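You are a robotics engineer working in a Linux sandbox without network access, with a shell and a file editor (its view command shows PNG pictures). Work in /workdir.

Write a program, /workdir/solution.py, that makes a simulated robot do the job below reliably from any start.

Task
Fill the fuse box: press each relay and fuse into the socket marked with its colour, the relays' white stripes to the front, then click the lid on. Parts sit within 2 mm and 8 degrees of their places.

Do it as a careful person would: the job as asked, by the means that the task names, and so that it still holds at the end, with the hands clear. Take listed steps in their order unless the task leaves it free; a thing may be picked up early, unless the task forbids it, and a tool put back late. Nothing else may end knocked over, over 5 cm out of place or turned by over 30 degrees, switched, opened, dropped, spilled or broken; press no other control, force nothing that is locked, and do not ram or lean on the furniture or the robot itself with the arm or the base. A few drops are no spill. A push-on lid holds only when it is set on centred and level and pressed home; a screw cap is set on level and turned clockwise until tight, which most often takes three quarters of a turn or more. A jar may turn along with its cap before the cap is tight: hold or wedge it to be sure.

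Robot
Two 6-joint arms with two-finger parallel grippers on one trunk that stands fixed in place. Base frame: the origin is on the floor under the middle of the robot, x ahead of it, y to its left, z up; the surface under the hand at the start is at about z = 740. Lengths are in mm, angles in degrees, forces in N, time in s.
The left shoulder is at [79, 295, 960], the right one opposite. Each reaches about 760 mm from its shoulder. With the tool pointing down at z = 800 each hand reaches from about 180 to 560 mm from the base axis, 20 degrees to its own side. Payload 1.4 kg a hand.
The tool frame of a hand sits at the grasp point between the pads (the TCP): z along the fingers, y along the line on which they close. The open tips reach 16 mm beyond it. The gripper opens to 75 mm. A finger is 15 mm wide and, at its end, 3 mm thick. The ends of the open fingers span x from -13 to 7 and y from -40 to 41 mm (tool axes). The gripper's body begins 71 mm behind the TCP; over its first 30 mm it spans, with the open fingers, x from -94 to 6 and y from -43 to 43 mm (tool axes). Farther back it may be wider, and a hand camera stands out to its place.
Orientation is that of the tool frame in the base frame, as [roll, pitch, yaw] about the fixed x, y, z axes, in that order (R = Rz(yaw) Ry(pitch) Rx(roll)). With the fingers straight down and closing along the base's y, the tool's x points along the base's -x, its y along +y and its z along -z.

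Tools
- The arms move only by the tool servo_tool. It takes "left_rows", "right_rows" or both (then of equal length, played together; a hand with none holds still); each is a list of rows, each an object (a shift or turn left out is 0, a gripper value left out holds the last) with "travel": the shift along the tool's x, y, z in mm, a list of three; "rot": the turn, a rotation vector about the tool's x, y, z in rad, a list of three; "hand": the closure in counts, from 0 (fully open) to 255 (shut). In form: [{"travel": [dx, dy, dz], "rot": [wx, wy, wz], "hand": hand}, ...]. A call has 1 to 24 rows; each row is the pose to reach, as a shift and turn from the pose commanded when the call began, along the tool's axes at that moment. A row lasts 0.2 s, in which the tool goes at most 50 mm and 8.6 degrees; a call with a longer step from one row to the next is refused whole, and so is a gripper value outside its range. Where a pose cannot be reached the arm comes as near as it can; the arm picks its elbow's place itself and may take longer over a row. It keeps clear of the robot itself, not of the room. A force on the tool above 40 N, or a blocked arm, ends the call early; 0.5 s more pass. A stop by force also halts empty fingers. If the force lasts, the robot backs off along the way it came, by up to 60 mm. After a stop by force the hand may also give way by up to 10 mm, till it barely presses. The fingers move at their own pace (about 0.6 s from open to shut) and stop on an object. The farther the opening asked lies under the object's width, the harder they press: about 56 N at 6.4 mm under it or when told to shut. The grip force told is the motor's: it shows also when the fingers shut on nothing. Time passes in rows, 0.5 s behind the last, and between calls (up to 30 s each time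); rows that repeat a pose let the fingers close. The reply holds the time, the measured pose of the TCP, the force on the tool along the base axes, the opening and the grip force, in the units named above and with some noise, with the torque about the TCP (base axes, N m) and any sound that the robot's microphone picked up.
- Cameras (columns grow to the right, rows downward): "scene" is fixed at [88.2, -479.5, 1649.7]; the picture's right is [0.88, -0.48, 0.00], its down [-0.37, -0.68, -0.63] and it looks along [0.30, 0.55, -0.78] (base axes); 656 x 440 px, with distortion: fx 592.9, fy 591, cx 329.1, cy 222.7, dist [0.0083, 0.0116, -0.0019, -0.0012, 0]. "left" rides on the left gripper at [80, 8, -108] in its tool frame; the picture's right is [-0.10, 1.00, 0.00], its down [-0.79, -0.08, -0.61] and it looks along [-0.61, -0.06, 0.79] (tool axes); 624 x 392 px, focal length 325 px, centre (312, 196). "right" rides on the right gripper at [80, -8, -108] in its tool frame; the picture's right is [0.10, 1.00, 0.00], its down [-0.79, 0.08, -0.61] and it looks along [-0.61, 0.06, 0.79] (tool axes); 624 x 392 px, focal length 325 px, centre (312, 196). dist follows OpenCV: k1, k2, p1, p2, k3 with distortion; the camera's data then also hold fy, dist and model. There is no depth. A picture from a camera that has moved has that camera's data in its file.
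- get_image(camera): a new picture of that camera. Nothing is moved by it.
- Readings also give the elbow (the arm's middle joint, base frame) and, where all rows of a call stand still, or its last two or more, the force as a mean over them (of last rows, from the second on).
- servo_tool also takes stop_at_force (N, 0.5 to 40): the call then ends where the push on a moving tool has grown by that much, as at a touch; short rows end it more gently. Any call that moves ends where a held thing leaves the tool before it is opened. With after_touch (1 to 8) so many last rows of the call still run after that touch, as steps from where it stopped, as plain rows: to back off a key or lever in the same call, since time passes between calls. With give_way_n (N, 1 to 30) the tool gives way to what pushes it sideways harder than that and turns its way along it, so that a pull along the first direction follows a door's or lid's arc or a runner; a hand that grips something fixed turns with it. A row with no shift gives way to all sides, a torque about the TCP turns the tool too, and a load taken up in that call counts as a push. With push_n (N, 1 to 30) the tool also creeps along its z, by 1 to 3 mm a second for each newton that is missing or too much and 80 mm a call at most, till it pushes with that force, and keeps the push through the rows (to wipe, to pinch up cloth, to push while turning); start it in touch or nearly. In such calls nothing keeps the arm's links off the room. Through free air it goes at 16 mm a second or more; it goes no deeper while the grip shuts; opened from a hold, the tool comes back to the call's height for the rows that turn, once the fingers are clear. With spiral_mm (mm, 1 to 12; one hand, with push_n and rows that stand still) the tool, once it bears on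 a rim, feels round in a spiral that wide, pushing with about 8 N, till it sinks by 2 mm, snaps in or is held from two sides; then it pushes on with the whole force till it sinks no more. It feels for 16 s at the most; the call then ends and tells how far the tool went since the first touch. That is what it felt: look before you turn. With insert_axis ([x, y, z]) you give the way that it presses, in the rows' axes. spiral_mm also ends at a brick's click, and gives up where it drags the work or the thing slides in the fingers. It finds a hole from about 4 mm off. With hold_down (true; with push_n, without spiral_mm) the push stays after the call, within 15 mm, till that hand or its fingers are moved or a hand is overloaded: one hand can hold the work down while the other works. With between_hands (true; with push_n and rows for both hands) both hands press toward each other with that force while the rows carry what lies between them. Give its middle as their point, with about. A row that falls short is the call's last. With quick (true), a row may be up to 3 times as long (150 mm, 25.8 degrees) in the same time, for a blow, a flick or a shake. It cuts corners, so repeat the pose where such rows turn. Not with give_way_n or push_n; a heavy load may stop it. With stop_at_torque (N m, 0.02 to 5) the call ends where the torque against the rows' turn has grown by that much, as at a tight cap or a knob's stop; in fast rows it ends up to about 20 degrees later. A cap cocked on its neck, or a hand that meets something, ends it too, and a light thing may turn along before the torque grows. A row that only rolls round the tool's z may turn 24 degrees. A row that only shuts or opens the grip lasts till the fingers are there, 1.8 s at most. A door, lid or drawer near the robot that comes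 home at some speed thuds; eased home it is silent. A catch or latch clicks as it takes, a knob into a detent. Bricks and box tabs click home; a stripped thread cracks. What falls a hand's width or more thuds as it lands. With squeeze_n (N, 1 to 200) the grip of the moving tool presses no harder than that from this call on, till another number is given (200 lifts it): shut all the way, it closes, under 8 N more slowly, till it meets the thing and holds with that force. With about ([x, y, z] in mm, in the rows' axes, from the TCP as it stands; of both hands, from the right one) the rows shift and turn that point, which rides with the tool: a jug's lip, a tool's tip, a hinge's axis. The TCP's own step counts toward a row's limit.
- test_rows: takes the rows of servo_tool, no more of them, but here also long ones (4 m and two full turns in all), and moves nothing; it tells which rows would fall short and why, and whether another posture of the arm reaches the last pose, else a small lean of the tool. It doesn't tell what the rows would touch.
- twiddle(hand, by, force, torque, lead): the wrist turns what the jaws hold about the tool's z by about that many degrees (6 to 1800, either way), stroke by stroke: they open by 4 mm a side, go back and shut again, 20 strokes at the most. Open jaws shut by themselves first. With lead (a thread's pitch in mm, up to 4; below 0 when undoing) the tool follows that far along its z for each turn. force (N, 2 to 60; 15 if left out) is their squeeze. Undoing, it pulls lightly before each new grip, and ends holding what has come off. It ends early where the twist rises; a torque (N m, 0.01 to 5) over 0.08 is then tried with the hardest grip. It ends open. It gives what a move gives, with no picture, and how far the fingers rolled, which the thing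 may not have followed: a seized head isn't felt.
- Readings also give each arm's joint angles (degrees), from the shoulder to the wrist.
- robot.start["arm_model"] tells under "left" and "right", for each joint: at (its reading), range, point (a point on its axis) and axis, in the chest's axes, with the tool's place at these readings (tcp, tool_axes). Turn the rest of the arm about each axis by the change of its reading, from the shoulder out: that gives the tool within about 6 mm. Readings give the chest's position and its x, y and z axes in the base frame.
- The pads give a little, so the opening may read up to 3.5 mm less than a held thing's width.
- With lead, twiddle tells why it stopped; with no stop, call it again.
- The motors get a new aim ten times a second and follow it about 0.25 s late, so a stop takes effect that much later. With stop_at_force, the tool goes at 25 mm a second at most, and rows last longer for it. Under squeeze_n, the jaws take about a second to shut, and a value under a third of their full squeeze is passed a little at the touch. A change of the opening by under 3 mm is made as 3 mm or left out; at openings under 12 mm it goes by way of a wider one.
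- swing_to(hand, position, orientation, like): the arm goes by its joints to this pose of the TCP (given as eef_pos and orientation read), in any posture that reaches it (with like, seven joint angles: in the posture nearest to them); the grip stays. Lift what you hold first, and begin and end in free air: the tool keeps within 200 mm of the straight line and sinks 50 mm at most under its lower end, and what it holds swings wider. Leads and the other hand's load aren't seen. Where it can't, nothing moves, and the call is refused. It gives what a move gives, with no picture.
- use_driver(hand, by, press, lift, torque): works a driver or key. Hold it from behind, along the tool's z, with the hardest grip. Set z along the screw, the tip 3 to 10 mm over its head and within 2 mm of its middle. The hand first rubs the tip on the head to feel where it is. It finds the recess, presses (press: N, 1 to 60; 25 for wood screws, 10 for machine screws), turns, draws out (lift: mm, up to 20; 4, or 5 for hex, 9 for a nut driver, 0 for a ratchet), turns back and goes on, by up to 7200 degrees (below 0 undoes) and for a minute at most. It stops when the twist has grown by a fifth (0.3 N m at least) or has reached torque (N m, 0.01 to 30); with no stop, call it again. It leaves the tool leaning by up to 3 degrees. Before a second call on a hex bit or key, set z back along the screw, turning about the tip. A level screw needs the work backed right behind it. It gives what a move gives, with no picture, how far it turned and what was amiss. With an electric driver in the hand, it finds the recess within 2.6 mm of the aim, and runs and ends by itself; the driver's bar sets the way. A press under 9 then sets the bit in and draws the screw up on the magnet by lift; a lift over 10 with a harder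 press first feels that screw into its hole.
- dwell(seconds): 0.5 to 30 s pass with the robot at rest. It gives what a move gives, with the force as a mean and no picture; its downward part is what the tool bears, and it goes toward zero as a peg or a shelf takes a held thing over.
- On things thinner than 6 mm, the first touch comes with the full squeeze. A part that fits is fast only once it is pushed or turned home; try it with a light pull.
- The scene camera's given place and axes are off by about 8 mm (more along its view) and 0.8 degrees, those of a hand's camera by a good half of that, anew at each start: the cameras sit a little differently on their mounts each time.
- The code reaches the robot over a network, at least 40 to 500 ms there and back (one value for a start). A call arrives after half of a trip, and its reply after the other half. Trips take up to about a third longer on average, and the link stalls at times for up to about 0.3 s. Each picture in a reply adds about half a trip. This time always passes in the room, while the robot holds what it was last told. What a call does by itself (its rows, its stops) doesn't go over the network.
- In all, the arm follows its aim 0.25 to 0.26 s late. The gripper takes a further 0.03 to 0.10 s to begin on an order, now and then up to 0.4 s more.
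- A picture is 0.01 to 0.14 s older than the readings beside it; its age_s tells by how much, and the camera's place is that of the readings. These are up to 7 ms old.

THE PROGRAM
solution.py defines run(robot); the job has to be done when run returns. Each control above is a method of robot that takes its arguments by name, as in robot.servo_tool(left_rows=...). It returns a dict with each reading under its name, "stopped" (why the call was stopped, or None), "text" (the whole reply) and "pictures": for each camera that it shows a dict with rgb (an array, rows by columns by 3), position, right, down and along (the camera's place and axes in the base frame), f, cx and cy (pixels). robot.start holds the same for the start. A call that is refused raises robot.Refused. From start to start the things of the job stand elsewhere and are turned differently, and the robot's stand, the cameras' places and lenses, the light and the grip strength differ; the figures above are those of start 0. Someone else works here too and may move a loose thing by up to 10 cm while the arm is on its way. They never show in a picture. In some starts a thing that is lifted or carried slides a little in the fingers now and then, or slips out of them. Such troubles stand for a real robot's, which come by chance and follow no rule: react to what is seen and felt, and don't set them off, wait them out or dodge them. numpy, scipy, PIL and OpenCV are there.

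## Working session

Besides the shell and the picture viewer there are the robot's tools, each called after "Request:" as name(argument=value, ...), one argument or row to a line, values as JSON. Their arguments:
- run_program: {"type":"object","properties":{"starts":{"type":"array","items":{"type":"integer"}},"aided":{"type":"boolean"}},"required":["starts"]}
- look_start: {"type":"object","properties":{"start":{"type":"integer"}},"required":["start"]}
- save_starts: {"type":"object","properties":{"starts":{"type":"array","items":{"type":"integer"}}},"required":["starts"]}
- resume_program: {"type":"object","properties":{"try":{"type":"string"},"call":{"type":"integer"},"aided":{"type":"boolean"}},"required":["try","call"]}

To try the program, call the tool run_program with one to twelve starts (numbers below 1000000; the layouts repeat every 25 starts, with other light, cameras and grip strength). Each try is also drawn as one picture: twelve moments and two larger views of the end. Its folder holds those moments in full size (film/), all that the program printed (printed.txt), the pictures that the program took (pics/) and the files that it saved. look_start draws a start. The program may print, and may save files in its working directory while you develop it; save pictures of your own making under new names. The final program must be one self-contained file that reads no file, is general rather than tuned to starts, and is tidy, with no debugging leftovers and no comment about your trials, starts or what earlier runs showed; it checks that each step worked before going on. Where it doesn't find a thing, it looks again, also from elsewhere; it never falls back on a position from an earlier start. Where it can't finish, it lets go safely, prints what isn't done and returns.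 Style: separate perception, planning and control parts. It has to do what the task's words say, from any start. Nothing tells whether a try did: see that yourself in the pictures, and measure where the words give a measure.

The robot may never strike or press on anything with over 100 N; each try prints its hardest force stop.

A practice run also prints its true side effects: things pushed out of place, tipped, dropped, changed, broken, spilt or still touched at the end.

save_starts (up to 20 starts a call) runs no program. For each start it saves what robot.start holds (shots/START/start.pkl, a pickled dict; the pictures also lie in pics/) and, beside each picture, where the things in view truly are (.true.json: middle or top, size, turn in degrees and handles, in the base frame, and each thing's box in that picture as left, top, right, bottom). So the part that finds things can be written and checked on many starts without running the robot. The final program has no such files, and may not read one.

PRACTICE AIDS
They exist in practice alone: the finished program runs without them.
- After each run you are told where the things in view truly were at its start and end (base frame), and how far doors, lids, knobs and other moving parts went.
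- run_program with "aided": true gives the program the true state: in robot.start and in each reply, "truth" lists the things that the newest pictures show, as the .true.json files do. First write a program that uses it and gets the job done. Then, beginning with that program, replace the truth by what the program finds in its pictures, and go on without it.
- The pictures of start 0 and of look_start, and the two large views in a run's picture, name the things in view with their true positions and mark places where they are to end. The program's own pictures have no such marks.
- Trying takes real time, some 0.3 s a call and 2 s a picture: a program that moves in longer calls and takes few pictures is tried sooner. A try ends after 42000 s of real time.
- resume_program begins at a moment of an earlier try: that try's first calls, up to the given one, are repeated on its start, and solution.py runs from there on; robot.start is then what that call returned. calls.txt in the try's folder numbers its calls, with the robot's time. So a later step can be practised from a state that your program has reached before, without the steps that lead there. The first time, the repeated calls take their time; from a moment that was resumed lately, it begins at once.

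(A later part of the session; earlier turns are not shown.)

```bash
cd /workdir && cat src/p_skills.py
```

```text
# ======================================================================================
# Control: the steps of the job
# ======================================================================================

# A way to work pins into their holes: the part's tilt, how far it is drawn forward,
# how deep it is pressed meanwhile, and the ends of a sweep from side to side before that.
Entry = namedtuple("Entry", "tilt draw depth sweep")
AIMED, SWEPT = Entry(11.0, 7.0, 2.0, [0]), Entry(5.0, 5.0, 3.0, [0, -4, 4, -2, 0])
ENTRIES = [(AIMED, 2), (AIMED, 2), (SWEPT, 1.5), (SWEPT, 3.5), (AIMED, 3.5), (SWEPT, -0.5), (SWEPT, 1.5), (AIMED, 0.5),
           (SWEPT, 5), (SWEPT, -2), (SWEPT, 1.5)]


class Worker:
    def __init__(self, robot):
        self.robot, self.arms = robot, [Arm(robot, "left"), Arm(robot, "right")]
        self.box, self.holders, self.lid = Box(), [Holder(Relay), Holder(Fuse)], Lid()
        self.things = [self.box, *self.holders, self.lid]
        self.stray, self.left_at, self.misses, self.lain, self.effort = None, None, [], [], Counter()

    def holder_of(self, kind):
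        return next(holder for holder in self.holders if holder.kind is kind)

    # Moving and looking

    def travel(self, arm, goal, gap=None, height=TRAVEL_Z):
        """Rise, cross over everything and come down to the goal, with the other hand out of the way."""
        for other in self.arms:
            if other is not arm and hands_meet(other.goal, goal):
                self.park(other)
        shift, turn = difference(arm.goal, goal)
        up, over = raised(arm.goal, height), raised(goal, height)
        if np.linalg.norm(turn) > 50:
            way = [up, *arm.linkage.sweep(up, over), over]
        else:
            way = [up, over] if np.linalg.norm(shift[:2]) > 12 or np.linalg.norm(turn) > 15 else []
        if not arm.move(*way, goal, gap=gap) and np.linalg.norm((arm.tool - goal)[:3, 3]) > 15:
            raise Setback(f"the {arm.side} hand was stopped on its way")

    def park(self, arm):
        rest = hand_pose((340, 430 if arm.side == "left" else -430, 930), 0, 10)
        if np.linalg.norm((arm.goal - rest)[:3, 3]) > 30:
            up = raised(arm.goal, TRAVEL_Z)
            arm.move(up, *arm.linkage.sweep(up, rest), rest)

    def nearest_arms(self, point):
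        return self.arms if point[1] > 0 else self.arms[::-1]

    def look_at(self, arm, target, distance=300.0):
        """A view of a point; None where the arm can't get one."""
        tool = viewpoint(arm, target, distance)
        if tool is None:
            return None
        self.travel(arm, tool, gap=FULL_GAP)
        return arm.look()

    def find(self, thing, arms=None, whole=True, distance=300.0):
        """Look for a thing from one place after another, till it is found and, if wanted, read in whole."""
        for arm in arms or self.nearest_arms(thing.latest[:3, 3]):
            found, targets = False, search_targets(arm, thing.pose(arm)[:3, 3])
            while targets:
                target = targets.pop(0)
                view = self.look_at(arm, target, distance)
                fit = view and thing.sight(arm, view, span=160 + np.linalg.norm(target - thing.pose(arm)[:3, 3]))
                if fit:
                    thing.read(view, fit)
                    if thing.known or not whole:
                        return
                    if not found:
                        found, targets = True, search_targets(arm, thing.pose(arm)[:3, 3])
        raise Setback(f"the {thing.name} wasn't found")

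    def survey(self):
        """Find and read whatever isn't known yet, or no longer."""
        for arm in self.arms:
            if arm.side not in self.box.sightings:
                self.find(self.box, [arm], whole=False)
        for thing in (self.box, *self.holders):
            needed = thing is self.box or any(seat.holds for seat in thing.seats)
            if not thing.known or (thing.lost and needed):
                self.find(thing)

    def read_again(self, kind):
        """Read the colours of a kind's labels and parts anew, each time from closer by."""
        self.effort[kind] += 1
        for thing in (self.box, self.holder_of(kind)):
            for seat in thing.seats:
                seat.unread = seat.kind is kind and not seat.done
            self.find(thing, distance=300.0 - 35 * self.effort[kind])

    # Taking hold and letting go

    def close_in(self, arm, thing, tool, gap, side=Z):
        """Come close to a pose from one side, both in a thing's frame, looking twice on the way; gives that pose."""
        thing.attend(arm)
        for height in (60, 26):
            before = thing.pose(arm) @ tool
            self.travel(arm, thing.pose(arm) @ shifted(tool, side * height), gap=gap)
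            if not thing.sight(arm, arm.look()):
                raise Setback(f"the {thing.name} isn't where it was")
            arm.trim()
            if np.linalg.norm((thing.pose(arm) @ tool - before)[:3, 3]) > height / 2.5:
                raise Setback(f"the {thing.name} has moved")
        return thing.pose(arm) @ tool

    def take(self, arm, thing, local, grasp, width, side=Z):
        """Grip what sits at local in a thing. Gives its pose in the tool frame, or None where the fingers missed it."""
        goal = self.close_in(arm, thing, local @ grasp, min(width + 16, FULL_GAP), side)
        if arm.move(goal, pace=5) and arm.tool[2, 3] - goal[2, 3] < 6:
            arm.grip(0)
            if abs(arm.gap - width + 1) < 3:
                return inverse(arm.tool) @ thing.pose(arm) @ local
        self.let_go(arm, width)
        return None

    def lift(self, arm, load):
        arm.load = load
        arm.move(shifted(arm.goal, Z * 22), pace=9, settle=0)

    def let_go(self, arm, width):
        arm.load, self.left_at = None, arm.tool[:3, 3]
        arm.grip(min(width + 15, FULL_GAP))
        arm.move(shifted(arm.goal, Z * 45), pace=14)

    def set_down(self, arm, place, height=TRAVEL_Z):
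        """Lower the load till it bears on the bench at a place, and let go."""
        tool = arm.load.tool_for(place)
        self.travel(arm, shifted(tool, Z * 20), height=height)
        arm.trim()
        arm.move(shifted(tool, -Z * 5), pace=5)
        self.let_go(arm, arm.load.width)

    def free_hands(self):
        """Lay down what the last step has left in a hand, on a free spot of the bench."""
        for arm in self.arms:
            if isinstance(arm.load, HeldPart):
                held = arm.tool @ arm.load.grip
                spot = Obstacles(self.things).free_spot(held[1, 3])
                self.set_down(arm, shifted(resting(arm.load.kind, held[:3, :3]), spot))
            elif arm.load:
                rests = (rest for rest in lid_rests(Obstacles([self.box, *self.holders]), self.box, self.lid)
                         if room_at(arm, [arm.load.tool_for(rest)], LID_TRAVEL_Z) > FAIR_ROOM)
                self.lay_lid(arm, next(rests, self.lid.pose(arm)))

    # Working at the box

    def line_up(self, arm, thing):
        """See the load and a thing in one picture, so that the next move sets one right to the other."""
        if not any(thing.sight(arm, arm.look(), span=span) for span in (40, 130)):
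            raise Setback(f"the {thing.name} doesn't show")
        arm.trim()

    def held_in(self, arm, thing):
        """The load's pose in a thing's frame, while it bears on that thing."""
        fit = thing.fit(arm, arm.look(), span=0)
        return inverse(fit.seen) @ inverse(arm.mount) @ arm.load.grip if fit else None

    def press(self, arm, travel):
        """Push straight down, harder and harder, on something that is travel short of home, till it clicks."""
        home = shifted(arm.goal, Z * (arm.tool[2, 3] - arm.goal[2, 3] - travel))
        for depth in range(12, 48, 5):
            if arm.clicked or not arm.move(shifted(home, -Z * depth), pace=4, settle=0) or arm.force[2] > 33:
                break
        arm.move(home, pace=8, settle=0)
        return arm.clicked

    # Relays and fuses

    def feel_pins(self, arm, socket):
        """Learn how deep the load sits in the fingers by setting its pins down beside their holes."""
        pins, before = socket.kind.pins, arm.goal
        above, down = (arm.load.tool_for(socket.pose(arm, pins + rise) @ pose(4.5 * Y)) for rise in (8, -5))
        arm.move(above, pace=8)
        self.line_up(arm, socket.thing)
        arm.move(down, pace=3)
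        place = self.held_in(arm, socket.thing)
        if place is not None:
            arm.load.grip = arm.load.grip @ pose(Z * (pins - place[2, 3]))
        arm.move(before, pace=8, settle=0)

    def try_entry(self, arm, socket, entry, behind, lead):
        """Set the front pins down behind their holes, then draw them in while the part comes upright.

        lead is how far the command runs ahead of the part during the draw. Gives the part's pose in the socket.
        """
        toe = pose((-0.4 * socket.kind.length, 0, -socket.kind.pins))

        def tool(depth, side=0.0, drawn=0.0, slant=1.0):
            shift = toe[:3, 3] * X + (*((behind, side) + drawn * lead), -depth)
            tilted = pose(shift, turn_about(-Y * slant * entry.tilt)) @ inverse(toe)
            return arm.load.tool_for(socket.pose(arm, 0) @ tilted)

        if arm.load.too_far_turned(arm, socket.pose(arm, 0)):
            raise Setback(f"the {arm.load.name} has turned in the fingers")
        arm.move(tool(-20), tool(-8), pace=8)
        self.line_up(arm, socket.thing)
        arm.clicked = False
        sides = [side for first, last in zip(entry.sweep, entry.sweep[1:])
                 for side in np.linspace(first, last, int(abs(last - first) / 1.2) + 2)[1:]]
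        shares, depth = (0.2, 0.4, 0.6, 0.8, 1, 1), entry.depth
        arm.play([tool(step) for step in (-6, -4, -2, 0, depth / 2, depth)]
                 + [tool(depth, side) for side in sides] + [tool(depth, 0, share) for share in shares]
                 + [tool(depth + (5 - depth) * share, 0, 1 - 0.55 * share ** 2, 1 - 1.125 * share) for share in shares]
                 + [tool(6, 0, 0.35, 0)] * 2)
        place = self.held_in(arm, socket.thing)
        return place if place is None else inverse(socket.local(0)) @ place

    def insert(self, arm, socket, home):
        """Get the held part's pins into a seat and, if it is to go home, press it till it clicks."""
        socket.thing.attend(arm)
        self.travel(arm, arm.load.tool_for(socket.pose(arm, socket.kind.pins + 26)))
        self.line_up(arm, socket.thing)
        entries = [(entry, behind) for entry, behind in ENTRIES if arm.load.tracked or entry is SWEPT]
        if socket.label and not arm.load.tracked:
            self.feel_pins(arm, socket)
        # The arm is softest across its own plane, so a straight draw needs a sideways lead.
        heading = yaw_of(arm.heading(arm.tool)) - yaw_of(socket.pose(arm))
        way = -np.array([1, np.tan(np.radians(np.clip(heading - 12 * np.sign(heading), -45, 45)))])
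        correction = np.zeros(2)
        for entry, behind in entries:
            place = self.try_entry(arm, socket, entry, behind, entry.draw * way + correction)
            off, rise = (np.zeros(2), socket.kind.pins) if place is None else (place[:2, 3], place[2, 3])
            pressing = home and arm.load.clearance > 1
            if rise < 9.8 or (pressing and rise < 10.7 and np.linalg.norm(off) < 1.3):
                socket.rise, socket.fast = rise, pressing and self.press(arm, rise)
                if socket.fast or not pressing:
                    return
            else:
                correction = np.clip(correction - 0.6 * off, -3, 3)
            clear = arm.load.tool_for(socket.pose(arm, socket.kind.pins + 6))
            arm.move(raised(arm.goal, clear[2, 3]), pace=5, settle=0)
            if rise > socket.kind.pins + 6:  # Something lies in the way.
                break
        socket.jams += 1
        raise Setback(f"the {arm.load.name} doesn't go into {socket}")

    def check_seat(self, arm, socket):
        """Measure how far the part in a socket stands above home; it is fast if it clicked and is down."""
        view = arm.look()
        fit = socket.thing.sight(arm, view, span=40, without=socket)
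        part = fit and socket.fit_part(view, fit, socket.holds)
        if part and part.support > 0.55:
            socket.rise = max((inverse(fit.seen) @ part.seen)[2, 3], 0)
            socket.fast &= socket.rise < 4
        if socket.fast:
            socket.rise = 0.0

    def seat(self, arm, socket, home=False):
        self.insert(arm, socket, home)
        socket.holds = arm.load.colour
        self.let_go(arm, arm.load.width)
        self.check_seat(arm, socket)

    def pick(self, carry):
        arm, source = carry.arm, carry.source
        kind, colour = source.kind, source.holds
        grip = self.take(arm, source.thing, source.local(), grasp_of(kind, carry.lean), kind.width)
        source.holds, source.rise, source.fast = None, 0.0, False
        if grip is None:
            raise Setback(f"the fingers missed the {colour} {kind.name}")
        self.lift(arm, HeldPart(kind, colour, kind.width, grip))

    def carry(self, carry):
        arm, source, socket = carry.arm, carry.source, carry.socket
        try:
            self.pick(carry)
            self.seat(arm, socket, home=arm.load.colour == socket.label)
        except Setback:
            if arm.load:
                self.seat(arm, source)
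            elif source.thing is not self.box:
                source.unread = True  # The part may be in its slot or not.
            raise

    # Parts that have fallen

    def scans(self, target, distance=300.0):
        """What each arm that can look there sees around a point, the nearer one first. Glare may blind one of them."""
        for arm in self.nearest_arms(target):
            self.box.attend(arm)  # A fallen part may lie aslant, so the sag learnt from one isn't kept.
            if view := self.look_at(arm, target, distance):
                yield Scan(arm, view, self.things)

    def spot_part(self, scan, kind, colour, near):
        """Whether a scan shows such a part in a seat or astray near a point; that is then noted."""
        if scan.note_seat(kind, colour):
            return True
        self.stray = scan.identify(kind, colour, near)
        return self.stray is not None

    def search(self, kind, colour):
        """Look over the bench for a missing part, closely at whatever may be it, till it shows in a seat or astray."""
        near, checked = self.holder_of(kind).latest[:3, 3] if self.left_at is None else self.left_at, []
        for target in bench_targets(near):
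            wide = next(self.scans(target), None)
            if wide and wide.note_seat(kind, colour):
                return
            for spot in sorted(wide.spots(kind, colour) if wide else [], key=lambda spot: np.linalg.norm(spot - near)):
                if all(np.linalg.norm(spot - other) > 25 for other in checked):
                    checked.append(spot)
                    if any(self.spot_part(close, kind, colour, spot) for close in self.scans(spot, 200)):
                        return
        self.effort[kind, colour] += 12
        raise Setback(f"the {colour} {kind.name} wasn't found")

    def drag(self, stray, arm, tool, shift):
        """Draw a part that no grip fits into the open, with the shut fingertips on top of it."""
        goal = shifted(self.close_in(arm, stray, tool, 40), -Z * 6)
        arm.grip(0)
        arm.move(goal, pace=8)
        arm.move(shifted(goal, shift), pace=8)
        self.let_go(arm, 0)

    def regrasp(self, stray, arm, grasp, width, end):
        """Take the stray to a seat, or to a pose on the bench."""
        self.misses.append(stray.latest @ stray.local @ grasp)  # It counts as a miss till the part is held.
        grip = self.take(arm, stray, stray.local, grasp, width)
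        if grip is None:
            raise Setback(f"the fingers missed the {stray.name}")
        self.misses.clear()
        self.lift(arm, HeldPart(stray.kind, stray.colour, width, grip))
        if isinstance(end, Seat):
            self.seat(arm, end)
            self.lain.clear()
        else:
            self.set_down(arm, end)

    def recover(self, kind, colour):
        """Find a missing part or, once it is found, bring it one move nearer to a seat."""
        self.effort[kind, colour] += 1
        if self.lid.lost:
            self.find(self.lid)
        stray, self.stray, obstacles = self.stray, None, Obstacles(self.things)
        if not stray or (stray.kind, stray.colour) != (kind, colour):
            return self.search(kind, colour)
        self.left_at = stray.latest[:3, 3]
        move_cost = 8 + 2 * self.effort[kind, colour]  # It grows, so that the part isn't moved to and fro.
        self.lain.append(stray.latest @ stray.local)
        ways = Regrasp(self.arms, self.box.seats + self.holder_of(kind).seats, obstacles, stray, move_cost, self.lain)
        if move := ways.first_move(self.misses):
            self.regrasp(stray, *move)
        elif drag := plan_drag(self.arms, obstacles, stray):
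            self.drag(stray, *drag)
        else:
            self.effort[kind, colour] += 12
            raise Setback(f"the {stray.name} is out of reach")

    # The lid

    def lift_lid(self, carry):
        """A hand that leans far comes from the front, so that the lid stays in its sight."""
        side = Z - 0.8 * X * (carry.lean > 36)
        grip = self.take(carry.arm, self.lid, np.eye(4), lid_grasp(carry.lean), HANDLE[1], side)
        if grip is None:
            raise Setback("the fingers missed the lid's handle")
        self.lift(carry.arm, HeldLid(grip))

    def lay_lid(self, arm, rest):
        self.set_down(arm, rest, LID_TRAVEL_Z)
        self.lid.keep(arm, rest)

    def centre_lid(self, arm):
        """Nudge the lid while it rides on the box's rim; true once it has sunk over the rim."""
        for _ in range(4):
            place = self.held_in(arm, self.box)
            if arm.clicked or place is None or np.abs((place - LID_HOME)[:3, 3]).max() < 5:
                return arm.clicked or place is not None
            nudge = LID_HOME @ inverse(level_pose((*place[:2, 3], LID_HOME[2, 3]), yaw_of(place)))
            arm.move(self.box.pose(arm) @ nudge @ inverse(self.box.pose(arm)) @ arm.goal, pace=2)
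        return False

    def press_lid(self, arm):
        """Set the held lid on the box, centred and level, and press it till it clicks."""
        def tool(above):
            return arm.load.tool_for(shifted(self.box.pose(arm) @ LID_HOME, Z * above))

        rim = LID_HEIGHT - LID_HOME[2, 3]
        self.box.attend(arm)
        self.travel(arm, tool(rim + 36), height=LID_TRAVEL_Z)
        self.line_up(arm, self.box)
        for _ in range(4):
            arm.move(tool(rim + 8), pace=10)
            self.line_up(arm, self.box)
            arm.clicked = False
            arm.move(tool(0), pace=3)
            if self.centre_lid(arm) and self.press(arm, 1.5):
                self.lid.fast = True
                self.let_go(arm, HANDLE[1])
                return
        raise Setback("the lid doesn't click on")

    def close_lid(self):
        """Put the lid on or, where it stands badly for that, bring it nearer first."""
        self.find(self.lid)
        direct, fetch = plan_lid(self.arms, Obstacles([self.box, *self.holders]), self.box, self.lid)
        if fetch:
            self.lift_lid(fetch)
            self.lay_lid(fetch.arm, fetch.end)
        elif direct.room > 0:
            self.lift_lid(direct)
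            self.press_lid(direct.arm)
        else:
            raise Setback("the lid is out of reach")

    # The whole job

    def step(self):
        """Do the next thing that the job needs; false where there is nothing more that can be done."""
        self.free_hands()
        if self.lid.fast:
            return False
        self.survey()
        missing, spare = count_parts(self.box, self.holders)
        misread = [kind for kind, _ in missing if kind in dict(spare) and self.effort[kind] < 3]
        router = Router(self.arms, self.box, self.holders)
        carry = router.next_carry()
        patience = 12 if carry and not carry.socket.jams else 40
        sought = [part for part in missing if self.effort[part] < patience]
        if misread:
            self.read_again(misread[0])
        elif sought:
            self.recover(*sought[0])
        elif carry:
            self.carry(carry)
        elif stranded := router.stranded():
            self.pick(stranded)  # The next step lays it on the bench, from where it goes on like a fallen part.
        elif all(seat.done for seat in self.box.seats):
            self.close_lid()
        else:
            return False
        return True

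    def withdraw(self):
        self.free_hands()
        for arm in self.arms:
            self.park(arm)

    def undone(self):
        """What is left of the job, in words."""
        sockets = [f"{seat} isn't filled" for seat in self.box.seats if not seat.done]
        return sockets + ([] if self.lid.fast else ["the lid isn't on"])
```

```bash
cd /workdir && cat dev/dbg.py dev/z_lay.py dev/t125.py dev/t127.py dev/dig.py dev/lib.py dev/ed.py dev/mk.sh; ls runs | tail -30
```

```text
# ---- dev instrumentation
import pickle, time, traceback
np.set_printoptions(suppress=True,precision=2,linewidth=200)
LOG=[]; RB=[None]
class Rec:
    def __init__(s,robot): s.r=robot; s.start=robot.start; s.Refused=robot.Refused; s.last=robot.start; s.truth=robot.start.get('truth'); s.n=0
    def __getattr__(s,name):
        def call(**kw):
            r=getattr(s.r,name)(**kw); s.n+=1
            q=r
            if name=='get_image':
                q=dict(r); q['pictures']={c:{**p,'rgb':cv2.imencode('.png',p['rgb'])[1]} for c,p in r['pictures'].items()}
            LOG.append(dict(name=name,kw=kw,r=q,last=s.last,n=s.n))
            if name=='get_image': s.truth=r.get('truth')
            elif name!='test_rows':
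                s.last=r
                x=[l for l in r['text'].split('\n') if not l.startswith(('left_','right_','chest','time_s','left joints','right joints','stops so'))]
                if x: say('REPLY',x)
            return r
        return call
def P6(T): return np.r_[T[:3,3],turn_vector(T)]
TRACE=open('trace.txt','w')
_print=print
def say(*a): _print(f'[{RB[0].n} {RB[0].last["time_s"]:.0f}s]',*a,flush=True,file=TRACE)
def print(*a): _print(*a); say('PRINT',*a)
def hook(owner,name,after=None,before=None):
    isdict=isinstance(owner,dict); old=owner[name] if isdict else getattr(owner,name)
    def new(*a,**k):
        if before: before(*a,**k)
        r=old(*a,**k)
        if after: after(r,*a,**k)
        return r
    if isdict: owner[name]=new
    else: setattr(owner,name,new)
def mark(**k):
    if LOG: LOG[-1].setdefault('marks',[]).append(k)
def _sight(f,t,arm,view,**k):
    say('  see',t.name,arm.side,*((P6(t.latest),'sup %.2f'%f.support,f.count,'sag',arm.sag[:2]) if f else ('NONE',)))
    mark(what='sight',name=t.name,seen=f and f.seen,mount=arm.mount,camera=arm.camera,gap=arm.gap,seats=[(s.holds,s.rise) for s in t.seats])
hook(Thing,'sight',_sight)
def _track(f,l,arm,view):
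    say('  held',P6(inverse(l.first)@l.grip),'sup %.2f'%f.support,f.count)
    mark(what='track',first=l.first,grip=l.grip,mount=arm.mount,colour=l.pieces[0].colour,width=l.width)
hook(Load,'track',_track)
hook(Arm,'calibrate',lambda r,a,v: say('  mount',a.side,P6(inverse(a.told_mount)@inverse(a.mount_fits[-1].seen))[:3],'%.2f'%a.mount_fits[-1].support))
hook(Worker,'find',lambda r,w,t,*a,**k: say('FOUND',t.name,[s.label or s.holds for s in t.seats]))
hook(Worker,'carry',before=lambda w,c: say('CARRY',c.arm.side,c.source.holds,'from',c.source.thing.name,c.source.place,'to',c.socket,'lean',c.lean,'room %.0f'%c.room))
hook(Worker,'held_in',lambda r,w,a,t: say('  inbox',None if r is None else P6(r),'F',a.force,'lead',(a.aim-a.read)[:3,3]))
hook(Worker,'take',lambda r,w,a,t,lo,g,*x,**k: say('  took',None if r is None else P6(g@r),'gap',a.gap))
hook(Worker,'press',lambda r,w,a,h: say('  pressed',r,[(e['n'],e['r'][a.side+'_ft_force'][2]) for e in LOG[-8:] if e['name']=='servo_tool']))
hook(Worker,'check_seat',lambda r,w,a,s: say('  seat',s,'(%s)'%s.label,s.holds,'rise %.1f'%s.rise,s.fast))
hook(Worker,'try_entry',lambda r,w,a,s,e,o,l: say('ENTRY',s.kind.name,a.side,'swept' if e is SWEPT else 'aimed',o,l,None if r is None else P6(r)))
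hook(Worker,'feel_pins',lambda r,w,a,s: say('FELT',P6(inverse(a.load.first)@a.load.grip)))
hook(Worker,'read_again',before=lambda w,k: say('READ AGAIN',k.name))
def _true(name): return [(t['centre'],t['yaw'],t['tilt']) for t in RB[0].truth or [] if t['name']==name and (t['tilt']>20 or not 763<t['centre'][2]<790)]
hook(Worker,'search',lambda r,w,k,c: say('STRAY',c,k.name,w.stray and (P6(w.stray.latest),'pins',-(w.stray.latest@w.stray.local)[:3,2]),_true(c+' '+k.name)))
hook(Scan,'note_seat',lambda r,sc,k,c: r and say('IN SEAT',[(str(s),round(s.rise,1)) for t in sc.things for s in t.seats if s.holds==c and not s.done]))
hook(Scan,'identify',lambda r,sc,k,c,sp: say('  identify',sp,r and P6(r.latest)))
def _desc(t):
    f=np.cross(t[:3,1],Z); return 'yaw %.0f lean %.0f'%(np.degrees(np.arctan2(f[1],f[0])),np.degrees(np.arcsin(t[:3,2]@unit(f))))
def _regrasp(m,R,misses):
    say('REGRASP',m and (m[0].side,m[2],_desc(R.start@m[1]),'leeway %.1f'%R.obstacles.leeway(R.start@m[1],m[2]+12,R.floor),'->',str(m[3]) if isinstance(m[3],Seat) else (m[3][:3,3],-m[3][:3,2],_desc(m[3]@m[1])),'%.1f'%R.worth(R.here)))
hook(Regrasp,'first_move',_regrasp)
hook(Worker,'lift_lid',before=lambda w,c: say('LID',c.arm.side,'lean',c.lean,'room %.0f'%c.room,'to',P6(c.end),[t['centre']+[t['yaw']] for t in RB[0].truth or [] if 'lid' in t['name']]))
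hook(Worker,'drag',before=lambda w,st,a,t,sh: say('DRAG',a.side,_desc(st.latest@t),sh))
_run=run
def run(robot):
    RB[0]=Rec(robot); t0=time.process_time()
    try: _run(RB[0])
    except Exception: say('CRASH',traceback.format_exc()); _print('CRASH')
    finally:
        say('END cpu %.0f'%(time.process_time()-t0),'pictures',sum(e['name']=='get_image' for e in LOG))
        pickle.dump(LOG,open('log.pkl','wb'))

# experiment: lay fuses down on purpose and log the true pose of the held one
import random
LAY=dict(left=3,chance=0.45,rng=None,done=set())
_carry=Worker.carry
def carry(w,c):
    if LAY['rng'] is None: LAY['rng']=random.Random(int(w.robot.start['left_eef_pos'][0]*10)+LAY.get('seed',0))
    s=c.source
    if s.kind is Fuse and s.thing is not w.box and LAY['left']>0 and s.holds not in LAY['done'] and (s.holds=='blue' or LAY['rng'].random()<LAY['chance']):
        LAY['left']-=1; LAY['done'].add(s.holds); say('LAY',s.holds); w.pick(c)
    else: _carry(w,c)
Worker.carry=carry
def _near(name,p):
    c=[t for t in RB[0].truth or [] if t['name']==name]
    t=min(c,key=lambda t:np.linalg.norm(np.array(t['centre'])-p),default=None)
    return t and (t['centre'],t['yaw'],t['tilt'])
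def _sight2(f,t,arm,view,**k):
    if f and isinstance(t,Stray): say('   truth stray',_near(t.name,t.latest[:3,3]),'believed',apply(t.latest@t.local,Z*5))
    if f and isinstance(arm.load,HeldPart) and not arm.load.tracked:
        P=inverse(f.seen)@inverse(arm.mount)@arm.load.grip
        box=[x['centre'] for x in RB[0].truth or [] if x['name']=='fuse box']
        say('   truth held',_near(arm.load.name,arm.tool[:3,3]),'believed',apply(P,Z*5),turn_vector(P),box)
hook(Thing,'sight',_sight2)
def _held2(P,w,arm,t):
    if P is not None and isinstance(arm.load,HeldPart) and not arm.load.tracked:
        say('   truth in',_near(arm.load.name,arm.tool[:3,3]),'believed',apply(P,Z*5),turn_vector(P))
hook(Worker,'held_in',_held2)
"""simulate the regrasp flow offline: t125.py SRC"""
import sys,pickle,numpy as np,time
np.set_printoptions(suppress=True,precision=1,linewidth=200)
exec(open(sys.argv[1]).read())
S=pickle.load(open('/workdir/shots/152/start.pkl','rb'))
class R: start=S
w=Worker(R)
lab='grey black purple black grey orange yellow blue green red yellow orange green'.split()
for s,l in zip(w.box.seats,lab): s.label=l; s.unread=False
for s in w.box.seats[:7]: s.holds=s.label; s.fast=True
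w.box.latest=pose((521,70,776)); w.holders[0].latest=level_pose((376,364,760),-12); w.holders[1].latest=level_pose((422,-176,760),-14); w.lid.latest=level_pose((620,403,785),-7)
for s in w.holders[0].seats: s.holds=None
for s,h in zip(w.holders[1].seats,[None,'yellow','green','green','orange',None,'red',None]): s.holds=h
for s in w.box.seats[7:9]: s.jams=1
def desc(t):
    f=np.cross(t[:3,1],Z); return 'yaw %.0f lean %.0f'%(np.degrees(np.arctan2(f[1],f[0])),np.degrees(np.arcsin(t[:3,2]@unit(f))))
ob=Obstacles(w.things)
for seat in w.box.seats+w.holders[1].seats:
    if seat.kind is Fuse and not seat.holds:
        st=Stray(Fuse,'blue',ON_SIDE[0],level_pose((347,33,740),0))
        r=Regrasp.__new__(Regrasp); r.arms,r.obstacles,r.kind,r.grips,r.rooms=w.arms,ob,Fuse,stray_grips(Fuse),{}
        H=r.holds(seat.thing.latest@seat.local(-2))
        print(seat,[(h[0].side,desc(seat.thing.latest@r.grips[h[1]][0]),round(v,1)) for h,v in H.items() if r.grips[h[1]][1]==30 and abs(r.grips[h[1]][0][2,2])<0.72])
rng=np.random.default_rng(0)
place=level_pose((347,33,740),180); turn=ON_SIDE[0]
for k in range(6):
    st=Stray(Fuse,'blue',turn,place); t=time.time()
    r=Regrasp(w.arms,w.box.seats+w.holders[1].seats,ob,st,20+4*k); m=r.first_move([])
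    print(k,place[:3,3],'pins',-(place@st.local)[:3,2],m and (m[0].side,desc(r.start@m[1]),str(m[3]) if isinstance(m[3],Seat) else (m[3][:3,3],-m[3][:3,2],desc(m[3]@m[1]))),'%.1f'%r.worth(r.here),'%.0fs'%(time.time()-t))
    if not m or isinstance(m[3],Seat): break
    e=m[3]; pins=-e[:3,2]; mid=apply(e,Z*11)
    y0=np.degrees(np.arctan2(*(-st.local[:2,2])[::-1]))
    place=level_pose((*(mid[:2]+rng.normal(0,5,2)),742),np.degrees(np.arctan2(pins[1],pins[0]))-y0+rng.normal(0,2))
import glob,re,sys
for f in sorted(glob.glob(f'/workdir/runs/{sys.argv[1]}*/trace.txt')):
    L=[re.sub(r'^\[(\d+) \d+s\] *',r'\1 ',l.rstrip()) for l in open(f)]
    filled=set()
    for i,l in enumerate(L):
        if ' seat fuse place' in l and 'box' in l and l.endswith('True'): filled.add(l.split()[4])
        if ' REGRASP (' in l and ', 30.0,' in l and 'fuse place' in l:
            out=[]
            for m in L[i+1:]:
                if ' REGRASP' in m or ' CARRY' in m or 'STRAY' in m: break
                if 'FELT' in m: out.append('felt '+m.split('[')[1].split()[2] )
                if 'truth held' in m and not any('hover' in o for o in out): out.append('hover tilt '+re.search(r', (\d+)\) believed',m)[1] if 'None' not in m else 'hover ?')
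                if 'ENTRY' in m:
                    v=re.findall(r'-?\d+\.?\d*',m.split('[')[-1]); out.append('('+','.join('%.1f'%float(x) for x in v[:3])+')')
                if 'PRINT Setback' in m: out.append(m.split('PRINT Setback: the')[1][:25])
                if ' seat ' in m: out.append('OK' ); break
            print(f.split('/')[-2][-3:],l.split()[0],''.join(sorted(filled)),re.sub(r' +',' ',re.sub(r'leeway [\d.]+|of the fuse|fuse place|[\',()]|30.0','',l.split('REGRASP')[1])),'|',re.sub(r' +',' ',' '.join(out)))
import sys,re,glob
for d in sorted(sum((glob.glob(f'/workdir/runs/{a}*') for a in sys.argv[1:]),[])):
    print('=====',d); n=0; tries=[]; k=0; prev=None
    for l in open(d+'/trace.txt'):
        l=l.rstrip(); body=re.sub(r'^\[\d+ \d+s\] *','',l)
        nums=lambda: [float(x) for x in re.findall(r'-?\d+\.?\d*(?:e-?\d+)?',body)]
        show=False
        if body.startswith('CARRY'):
            if k: tries.append(k)
            k=0; last=l
        elif body.startswith('ENTRY'): k+=1
        elif body.startswith('inbox'): show='None' in body
        elif body.startswith('held'):
            v=nums(); show=abs(v[2])>3 or abs(v[4])>4.5 or abs(v[0])>3.5 or v[6]<0.6
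        elif body.startswith('see'): show='NONE' in body or float(body.split('sup ')[1][:4])<0.7
        elif body.startswith('seat'): 
            w=body.split(); r=float(w[-2]); show= w[-1]!='True' and not (6<r<10.5 and body.split('(')[1].split(')')[0]!=w[-4])
        elif body.startswith('pressed'): show='True' not in body
        elif body.startswith('REPLY'): show=body!="REPLY ['heard: snap']"
        elif body.startswith('took'): v=nums(); show='None' in body or max(map(abs,v[:3]))>2.6
        elif body.startswith('mount'): show=False
        elif body.startswith('FOUND'): show=not any(x in body for x in ("['grey', 'black', 'purple', 'black', 'grey', 'orange', 'yellow', 'blue', 'green', 'red', 'yellow', 'orange', 'green']","['grey', 'grey', 'black', 'purple', 'black']","['yellow', 'yellow', 'green', 'green', 'orange', 'orange', 'red', 'blue']","lid []"))
        else: show=True
        if show and body!=prev: print(l[:230]); prev=body
    print('entries',tries+[k])
import glob, pickle, json, sys, time, os
for _f in sorted(glob.glob('/workdir/src/[a-y]_*.py')): exec(compile(open(_f).read(),_f,'exec'))
np.set_printoptions(suppress=True,precision=2,linewidth=200)
def start(s): return pickle.load(open(f'/workdir/shots/{s}/start.pkl','rb'))
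def truth(s):
    d={}
    for c in ['scene','left','right']:
        for t in json.load(open(f'/workdir/shots/{s}/pics/000_{c}.true.json'))['things']: d[(t['name'],tuple(t['centre']))]=t
    return list(d.values())
def overlay(view,fits,sc=2,crop=None,gamma=1):
    im=(255*(np.clip(view.rgb,0,255)/255)**gamma).astype(np.uint8)[:,:,::-1].copy()
    im=cv2.resize(im,None,fx=sc,fy=sc,interpolation=cv2.INTER_CUBIC)
    cov=cv2.resize(view.covered,None,fx=sc,fy=sc,interpolation=cv2.INTER_NEAREST)
    cs,_=cv2.findContours(cov,cv2.RETR_LIST,cv2.CHAIN_APPROX_NONE); cv2.drawContours(im,cs,-1,(255,128,0),1)
    for f in fits:
        if f is None or not f.count: continue
        px=view.pixels(apply(f.seen,f.edges.points))
        for p,ok in zip(px,f.found):
            cv2.circle(im,tuple(np.round(((p+.5)*sc-.5)*16).astype(int).tolist()),int(16*max(.7,sc/4)),(0,255,0) if ok else (0,0,255),-1,cv2.LINE_AA,4)
    if crop: im=im[crop[1]*sc:crop[3]*sc,crop[0]*sc:crop[2]*sc]
    return im
def montage(ims,cols,name='a',labels=None):
    h=max(i.shape[0] for i in ims); w=max(i.shape[1] for i in ims)
    ims=[np.pad(i,((0,h-i.shape[0]),(0,w-i.shape[1]),(0,0))) for i in ims]
    for i,l in zip(ims,labels or []): cv2.putText(i,str(l),(4,16),0,.55,(0,255,255),2)
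    while len(ims)%cols: ims.append(np.zeros_like(ims[0]))
    cv2.imwrite(f'/workdir/view/{name}.png',np.vstack([np.hstack(ims[i:i+cols]) for i in range(0,len(ims),cols)]))
def readpose(r,side): return pose(r[side+'_eef_pos'],Rotation.from_euler('xyz',r[side+'_orientation'],degrees=True).as_matrix())
COL={Relay:['grey','grey','black','purple','black'],Fuse:['yellow','yellow','green','green','orange','orange','red','blue']}
def mounts(S):
    M={};B={}
    for side in ('left','right'):
        B[side]=colour_balance(S['pictures'][side])
        v=View(S['pictures'][side],B[side]); nom=inverse(readpose(S,side))@v.told
        M[side]=inverse(fit_fingers(v,nom,75).seen)
    return M,B
def load_log(run):
    L=pickle.load(open((glob.glob(f"/workdir/runs/{run}/log.pkl") or glob.glob(f"/workdir/runs/{run}*/log.pkl"))[0],'rb'))
    for e in L:
        if e['name']=='get_image':
            for p in e['r']['pictures'].values():
                if p['rgb'].ndim<3: p['rgb']=cv2.imdecode(p['rgb'],1)
    return L
class FakeRobot:
    def __init__(s,S): s.start=S
def P6(T): return np.r_[T[:3,3],turn_vector(T)]
def sub(p,*pairs):
    p='/workdir/'+p; s=open(p).read()
    for a,b in pairs:
        assert s.count(a)==1,(p,a,s.count(a)); s=s.replace(a,b)
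    open(p,'w').write(s)
def cut(p,a,b,new):
    p='/workdir/'+p; s=open(p).read(); assert s.count(a)==1,(a,s.count(a)); i=s.index(a); j=s.index(b,i) if b else len(s)
    open(p,'w').write(s[:i]+new+s[j:])
#!/bin/bash
cd /workdir; cat src/[a-y]_*.py "$@" > solution.py; python -m py_compile solution.py
044_start139
044_start144
046_start111
046_start113
046_start115
046_start117
046_start120
046_start129
048_start147
048_start148
048_start149
048_start150
048_start151
048_start152
048_start153
048_start154
048_start155
048_start156
048_start157
048_start158
050_start152
050_start154
051_start135
051_start148
051_start149
051_start151
051_start152
051_start153
051_start154
051_start156
```

```bash
cd /workdir && cat dev/t119.py dev/t116.py dev/replay.py dev/rp.py; grep -h -B3 -A3 "REGRASP None" runs/051*/trace.txt | cut -c1-220 | head -80
```

```text
exec(open('t118.py').read().split("if __name__")[0])
same=0
for i,o in enumerate(CASES):
    v=view_of(o); old=max(o['cands'],key=lambda c:c[0]); sc=Scan.__new__(Scan); sc.rest=v; sc.camera=o['camera']
    new=max(sc.candidates(Relay,o['colour'],o['spot']),key=lambda c:c[0],default=None)
    if new and np.allclose(new[1],old[1]) and np.allclose(new[2].seen,old[2],atol=1e-3): same+=1; continue
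    p=o['camera']@old[2]; t=min(o['truth'],key=lambda t:np.linalg.norm(np.array(t['centre'][:2])-p[:2,3]),default=None)
    print(i,o['run'],o['colour'],'old up',old[1][2,2].round(),'new',new and (int(new[1][2,2].round()),round(new[0])),'true tilt',t and t['tilt'],flush=True)
print('unchanged',same,'of',len(CASES))
"""collect the relay identifications of a run: view, camera, spot, all candidates, truth"""
from rp import replay
import numpy as np, pickle, sys, re
run=sys.argv[1]; OUT=[]
last=max([int(m.group(1)) for l in open(f'/workdir/runs/{run}/trace.txt') if (m:=re.match(r'\[(\d+) .*STRAY \w+ relay \(',l))] or [0])
def patch(G,L,rb):
    S=G['Scan']; old=S.candidates
    def cand(s,kind,colour,spot):
        out=list(old(s,kind,colour,spot))
        if out and kind.name=='relay':
            OUT.append(dict(run=run,n=rb.i,colour=colour,spot=spot,camera=s.camera,view=dict(s.rest.__dict__),
                cands=[(sc,t,f.seen,f.support,f.count) for sc,t,f in out],truth=[t for t in L[rb.i-1]['r'].get('truth') or [] if t['name']==colour+' relay']))
        return out
    S.candidates=cand
try:
    if last: replay(run,last,patch)
except AssertionError as e: print('diverged',e)
pickle.dump(OUT,open(f'/tmp/id_{run}.pkl','wb')); print(run,last,len(OUT))
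"""replay a run's own build against its log and pickle the state at each scan"""
import sys,pickle,os,cv2,numpy as np,copy
run,last=sys.argv[1],int(sys.argv[2]); src=open(sys.argv[3] if len(sys.argv)>3 else f'/workdir/runs/{run}/solution.py').read()
L=pickle.load(open(f'/workdir/runs/{run}/log.pkl','rb')); os.makedirs('/tmp/rp'+run,exist_ok=True); os.chdir('/tmp/rp'+run)
S=pickle.load(open(f'/workdir/shots/{run.split("start")[1]}/start.pkl','rb'))
class Done(BaseException): pass
class R:
    start=S; Refused=type('Refused',(Exception,),{}); i=0
    def __getattr__(s,name):
        def call(**kw):
            e=L[s.i]; s.i+=1
            if e['n']>last: raise Done
            assert e['name']==name,(e['n'],name); r=e['r']
            if name=='get_image': r=dict(r,pictures={c:{**p,'rgb':cv2.imdecode(p['rgb'],1)} for c,p in r['pictures'].items()})
            return r
        return call
G={'__name__':'sol'}; exec(src,G); out=[]; rb=R()
old=G['Worker'].scan
def scan(w,target,distance=300.0):
    sc=old(w,target,distance)
    if sc:
        a=sc.arm; e=L[rb.i-1]; p=dict(list(e['r']['pictures'].values())[0]); p['rgb']=cv2.imdecode(p['rgb'],1)
        out.append(dict(run=run,n=e['n'],pic=p,truth=e['r'].get('truth'),camera=a.camera,mount=a.mount,gap=a.gap,balance=a.balance,d=distance,side=a.side,target=target,name=CUR[0],t=None,
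          things=[(t.name,t.pose(a),[(s.holds,s.rise) for s in t.seats]) for t in w.things],labels=[s.label for s in w.box.seats]))
    return sc
G['Worker'].scan=scan; CUR=[None]; oldf=G['Worker'].search
def fs(w,k,c): CUR[0]=f'{c} {k.name}'; return oldf(w,k,c)
G['Worker'].search=fs
try: G['run'](rb)
except Done: pass
pickle.dump(out,open(f'/workdir/dev/scans_{run}.pkl','wb')); print(run,len(out))
"""replay(run,last,patch): run a logged try's own build against its log; patch(G,L,rb) may hook things"""
import sys,pickle,os,cv2,numpy as np
def replay(run,last,patch,src=None):
    src=open(src or f'/workdir/runs/{run}/solution.py').read()
    L=pickle.load(open(f'/workdir/runs/{run}/log.pkl','rb')); os.makedirs('/tmp/rp'+run,exist_ok=True); os.chdir('/tmp/rp'+run)
    S=pickle.load(open(f'/workdir/shots/{run.split("start")[1]}/start.pkl','rb'))
    class Done(BaseException): pass
    class R:
        start=S; Refused=type('Refused',(Exception,),{}); i=0
        def __getattr__(s,name):
            def call(**kw):
                e=L[s.i]; s.i+=1
                if e['n']>last: raise Done
                assert e['name']==name,(e['n'],name); r=e['r']
                if name=='get_image': r=dict(r,pictures={c:{**p,'rgb':cv2.imdecode(p['rgb'],1)} for c,p in r['pictures'].items()})
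                return r
            return call
    G={'__name__':'sol'}; exec(src,G); rb=R()
    exec(open('/workdir/dev/lib.py').read().split('def overlay')[1].split('def readpose')[0].join(['def overlay','']),G)
    patch(G,L,rb)
    try: G['run'](rb)
    except Done: pass
    return G
[161 333s] FOUND lid []
[165 342s]   identify [339.24 -73.88 740.  ] [ 331.33  -74.98  753.1    -0.     -0.   -140.24]
[165 342s] STRAY orange fuse (array([ 331.33,  -74.98,  753.1 ,   -0.  ,   -0.  , -140.24]), 'pins', array([ 0., -0.,  1.])) [([325.0, -79.0, 757.0], -53.0, 0)]
[165 342s] REGRASP None
[165 342s] DRAG left yaw -75 lean 16 [49.5 49.5  0. ]
[168 365s]   see orange fuse left [ 331.71  -76.03  753.55   -0.     -0.   -138.35] sup 0.68 42 sag [ 0.92 -1.43]
[168 365s]    truth stray ([325.0, -79.0, 757.0], -53.0, 0) believed [331.71 -76.03 770.55]
--
[170 367s]    truth stray ([325.0, -79.0, 757.0], -53.0, 0) believed [329.49 -74.37 769.74]
[180 391s]   identify [336.26 -78.11 740.  ] [ 331.26  -74.35  752.86   -0.     -0.   -140.25]
[180 391s] STRAY orange fuse (array([ 331.26,  -74.35,  752.86,   -0.  ,   -0.  , -140.25]), 'pins', array([ 0., -0.,  1.])) [([325.0, -79.0, 757.0], -53.0, 0)]
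[180 391s] REGRASP None
[180 391s] DRAG left yaw -75 lean 16 [49.5 49.5  0. ]
[183 412s]   see orange fuse left [ 332.91  -72.16  752.83   -0.     -0.   -138.53] sup 0.76 48 sag [ 1.63 -1.12]
[183 412s]    truth stray ([325.0, -79.0, 757.0], -53.0, 0) believed [332.91 -72.16 769.83]
--
[185 415s]    truth stray ([325.0, -79.0, 757.0], -53.0, 0) believed [334.16 -71.07 769.53]
[195 439s]   identify [341.31 -78.94 740.  ] [ 344.08  -75.39  727.53   -0.     -0.   -140.52]
[195 439s] STRAY orange fuse (array([ 344.08,  -75.39,  727.53,   -0.  ,   -0.  , -140.52]), 'pins', array([ 0., -0.,  1.])) [([325.0, -79.0, 757.0], -53.0, 0)]
[195 439s] REGRASP None
[195 439s] DRAG left yaw -75 lean 16 [35.   60.62  0.  ]
[198 462s]   see orange fuse left [ 335.53  -73.6   751.53    0.      0.   -138.7 ] sup 0.68 50 sag [ 2.1 -1.4]
[198 462s]    truth stray ([325.0, -79.0, 757.0], -53.0, 0) believed [335.53 -73.6  768.53]
[198 462s] PRINT Setback: the orange fuse has moved.
[203 475s]   identify [337.03 -73.87 740.  ] [ 331.75  -74.92  752.84   -0.     -0.   -140.37]
[203 475s] STRAY orange fuse (array([ 331.75,  -74.92,  752.84,   -0.  ,   -0.  , -140.37]), 'pins', array([ 0., -0.,  1.])) [([325.0, -79.0, 757.0], -53.0, 0)]
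[203 475s] REGRASP None
[203 475s] DRAG left yaw -75 lean 16 [49.5 49.5  0. ]
[206 498s]   see orange fuse left [ 336.27  -73.62  751.78    0.      0.   -138.87] sup 0.75 47 sag [ 2.21 -1.6 ]
[206 498s]    truth stray ([325.0, -79.0, 757.0], -53.0, 0) believed [336.27 -73.62 768.78]
--
[208 500s]    truth stray ([325.0, -79.0, 757.0], -53.0, 0) believed [336.97 -68.98 770.22]
[218 525s]   identify [341.36 -79.45 740.  ] [ 331.58  -75.16  752.4    -0.     -0.   -140.42]
[218 525s] STRAY orange fuse (array([ 331.58,  -75.16,  752.4 ,   -0.  ,   -0.  , -140.42]), 'pins', array([ 0., -0.,  1.])) [([325.0, -79.0, 757.0], -53.0, 0)]
[218 525s] REGRASP None
[218 525s] DRAG left yaw -75 lean 16 [49.5 49.5  0. ]
[221 548s]   see orange fuse left [ 337.12  -71.1   752.15    0.      0.   -138.94] sup 0.71 46 sag [ 2.66 -1.37]
[221 548s]    truth stray ([325.0, -79.0, 757.0], -53.0, 0) believed [337.12 -71.1  769.15]
--
[223 550s]    truth stray ([325.0, -79.0, 757.0], -53.0, 0) believed [337.37 -70.67 768.89]
[233 575s]   identify [341.28 -79.11 740.  ] [ 344.42  -75.12  727.09   -0.     -0.   -140.26]
[233 575s] STRAY orange fuse (array([ 344.42,  -75.12,  727.09,   -0.  ,   -0.  , -140.26]), 'pins', array([ 0., -0.,  1.])) [([325.0, -79.0, 757.0], -53.0, 0)]
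[233 575s] REGRASP None
[233 575s] DRAG left yaw -75 lean 16 [35.   60.62  0.  ]
[236 599s]   see orange fuse left [ 338.28  -71.75  751.51    0.      0.   -138.88] sup 0.68 48 sag [ 2.83 -1.47]
[236 599s]    truth stray ([325.0, -79.0, 757.0], -53.0, 0) believed [338.28 -71.75 768.51]
--
[542 1350s] PRINT Setback: the blue fuse doesn't go into fuse place 3 of the fuse box.
[550 1367s]   identify [372.22  67.27 740.  ] [ 372.42   69.48  748.55   -0.     -0.   -177.54]
[550 1367s] STRAY blue fuse (array([ 372.42,   69.48,  748.55,   -0.  ,   -0.  , -177.54]), 'pins', array([ 0., -0.,  1.])) [([360.0, 67.0, 757.0], -90.0, 0)]
[550 1367s] REGRASP None
[550 1367s] DRAG left yaw -75 lean 16 [ -0. -70.   0.]
[552 1390s]   see blue fuse left [ 366.53   72.9   749.43    0.     -0.   -176.58] sup 0.67 48 sag [ 2.94 -2.15]
[552 1390s]    truth stray ([360.0, 67.0, 757.0], -90.0, 0) believed [366.53  72.9  766.43]
--
[554 1392s]    truth stray ([360.0, 67.0, 757.0], -90.0, 0) believed [364.87  79.71 766.74]
[563 1410s]   identify [371.23  67.28 740.  ] [ 371.25   67.55  748.5    -0.     -0.   -177.82]
[563 1410s] STRAY blue fuse (array([ 371.25,   67.55,  748.5 ,   -0.  ,   -0.  , -177.82]), 'pins', array([ 0., -0.,  1.])) [([360.0, 67.0, 757.0], -90.0, 0)]
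[563 1410s] REGRASP None
[563 1410s] DRAG left yaw -75 lean 16 [ -0. -70.   0.]
[565 1432s]   see blue fuse left [ 371.09   69.69  747.29    0.     -0.   -177.26] sup 0.63 46 sag [ 2.99 -3.  ]
[565 1432s]    truth stray ([360.0, 67.0, 757.0], -90.0, 0) believed [371.09  69.69 764.29]
--
[567 1434s]    truth stray ([360.0, 67.0, 757.0], -90.0, 0) believed [370.21  78.09 766.2 ]
[576 1452s]   identify [379.45  70.75 740.  ] [ 371.96   66.93  748.56   -0.     -0.   -177.74]
[576 1452s] STRAY blue fuse (array([ 371.96,   66.93,  748.56,   -0.  ,   -0.  , -177.74]), 'pins', array([ 0., -0.,  1.])) [([360.0, 67.0, 757.0], -90.0, 0)]
[576 1452s] REGRASP None
[576 1452s] DRAG left yaw -75 lean 16 [ -0. -70.   0.]
[578 1476s]   see blue fuse left [ 368.97   72.8   749.06    0.     -0.   -176.78] sup 0.61 44 sag [ 3.19 -2.52]
[578 1476s]    truth stray ([360.0, 67.0, 757.0], -90.0, 0) believed [368.97  72.8  766.06]
--
[580 1478s]    truth stray ([360.0, 67.0, 757.0], -90.0, 0) believed [372.12  73.41 763.78]
[589 1496s]   identify [378.31  71.14 740.  ] [ 371.69   67.    748.88   -0.     -0.   -177.75]
[589 1496s] STRAY blue fuse (array([ 371.69,   67.  ,  748.88,   -0.  ,   -0.  , -177.75]), 'pins', array([ 0., -0.,  1.])) [([360.0, 67.0, 757.0], -90.0, 0)]
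[589 1496s] REGRASP None
[589 1496s] DRAG left yaw -75 lean 16 [ -0. -70.   0.]
[591 1518s]   see blue fuse left [ 366.6    73.9   749.75    0.     -0.   -176.48] sup 0.64 46 sag [ 3.06 -2.12]
[591 1518s]    truth stray ([360.0, 67.0, 757.0], -90.0, 0) believed [366.6   73.9  766.75]
--
[593 1520s]    truth stray ([360.0, 67.0, 757.0], -90.0, 0) believed [367.17  82.77 767.51]
```

```bash
cd /workdir && ls shots | tr '\n' ' '; echo; cat dev/t118.py; nproc; grep -c "STRAY .* fuse (" runs/0[2-5]*/trace.txt 2>/dev/null | grep -v ":0"
```

```text
0 1 10 11 110 111 112 113 114 115 116 117 118 119 12 120 123 129 13 135 14 15 152 154 16 17 18 19 2 20 21 22 23 24 25 27 29 3 36 4 45 5 54 6 7 70 8 9 
import glob,pickle,sys,cv2,numpy as np
G={'__name__':'s'}; exec(open('/workdir/solution.py').read(),G); globals().update({k:v for k,v in G.items() if k!='__name__'})
CASES=[o for f in sorted(glob.glob('/tmp/id_*.pkl')) for o in pickle.load(open(f,'rb'))]
def view_of(o): v=View.__new__(View); v.__dict__.update(o['view']); return v
def feats(o,c):
    v=view_of(o); m,turn,seen,sup,n=c; s=seen@resting(Relay,turn)
    stripe=patch(v,s,(-9.7,0,26),(3,19,0)); top=patch(v,s,(0,0,26),(25,25,0)); up=unit(inverse(s)[:3,3]-Z*26)[2]
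    new=np.nan if stripe is None or top is None or up<.15 else np.mean((brightness(stripe)>np.median(brightness(top))+12)&(purity(stripe)<0.16))
    return 'up%2d m%4.0f view %5.2f old %.2f new %.2f pins %.2f'%(turn[2,2].round(),m,up,stripe_shows(v,s),new,pins_show(v,placed(whole_part(Relay,o['colour']),resting(Relay,turn)),seen))
if __name__=='__main__':
  ims=[]; seen_before=[]
  for i,o in enumerate(CASES):
    c=max(o['cands'],key=lambda c:c[0]); p=o['camera']@c[2]
    key=(o['run'],*np.round(p[:2,3]/15),c[1][2,2].round())
    if key in seen_before: continue
    seen_before.append(key)
    t=min(o['truth'],key=lambda t:np.linalg.norm(np.array(t['centre'][:2])-p[:2,3]),default=None)
    t=t if t and np.linalg.norm(np.array(t['centre'][:2])-p[:2,3])<35 else None
    print(i,o['run'][1:3]+o['run'][-4:],o['colour'][:3],feats(o,c),'tilt',t and t['tilt'])
    v=view_of(o); s=c[2]@resting(Relay,c[1]); u=v.pixels(apply(s,Z*10)).astype(int)
    im=np.pad(v.rgb,((50,50),(50,50),(0,0)))[u[1]+5:u[1]+95,u[0]+5:u[0]+95]; im=np.ascontiguousarray(cv2.resize(im,(180,180),interpolation=cv2.INTER_CUBIC).clip(0,255).astype(np.uint8)[...,::-1])
    q=lambda P: tuple(np.round((v.pixels(apply(s,P))-u+45)*2).astype(int).tolist())
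    cv2.line(im,q(Z*0),q(-Z*16),(0,255,0),1); cv2.line(im,q((-9.7,-11,26)),q((-9.7,11,26)),(0,0,255),1); cv2.putText(im,str(i),(3,14),0,.5,(0,255,255),2); ims.append(im)
  while len(ims)%9: ims.append(0*ims[0])
  cv2.imwrite('/workdir/view/a.png',np.vstack([np.hstack(ims[i:i+9]) for i in range(0,len(ims),9)]))
2
runs/023_start20/trace.txt:2
runs/023_start4/trace.txt:4
runs/024_start1/trace.txt:2
runs/024_start10/trace.txt:3
runs/024_start12/trace.txt:3
runs/024_start20/trace.txt:2
runs/024_start4/trace.txt:3
runs/024_start7/trace.txt:2
runs/025_start20/trace.txt:2
runs/025_start4/trace.txt:3
runs/028_start1/trace.txt:1
runs/028_start2/trace.txt:1
runs/028_start20/trace.txt:3
runs/028_start4/trace.txt:5
runs/028_start7/trace.txt:2
runs/029_start15/trace.txt:4
runs/029_start4/trace.txt:5
runs/036_start120/trace.txt:3
runs/038_start104/trace.txt:3
runs/038_start120/trace.txt:2
runs/039_start129/trace.txt:4
runs/040_start118/trace.txt:20
runs/043_start145/trace.txt:2
runs/044_start135/trace.txt:5
runs/046_start120/trace.txt:2
runs/046_start129/trace.txt:5
runs/050_start154/trace.txt:2
runs/051_start135/trace.txt:17
runs/051_start148/trace.txt:12
runs/051_start149/trace.txt:40
runs/051_start151/trace.txt:52
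runs/051_start152/trace.txt:45
runs/051_start153/trace.txt:50
runs/051_start154/trace.txt:11
runs/051_start156/trace.txt:26
```

Request:
save_starts(
  starts=[148,149,151,153,156],
)

```text
shots/148: start.pkl, pics/000_scene.true.json, pics/000_right.true.json, pics/000_left.true.json
shots/149: start.pkl, pics/000_scene.true.json, pics/000_right.true.json, pics/000_left.true.json
shots/151: start.pkl, pics/000_scene.true.json, pics/000_right.true.json, pics/000_left.true.json
shots/153: start.pkl, pics/000_scene.true.json, pics/000_right.true.json, pics/000_left.true.json
shots/156: start.pkl, pics/000_scene.true.json, pics/000_right.true.json, pics/000_left.true.json
```

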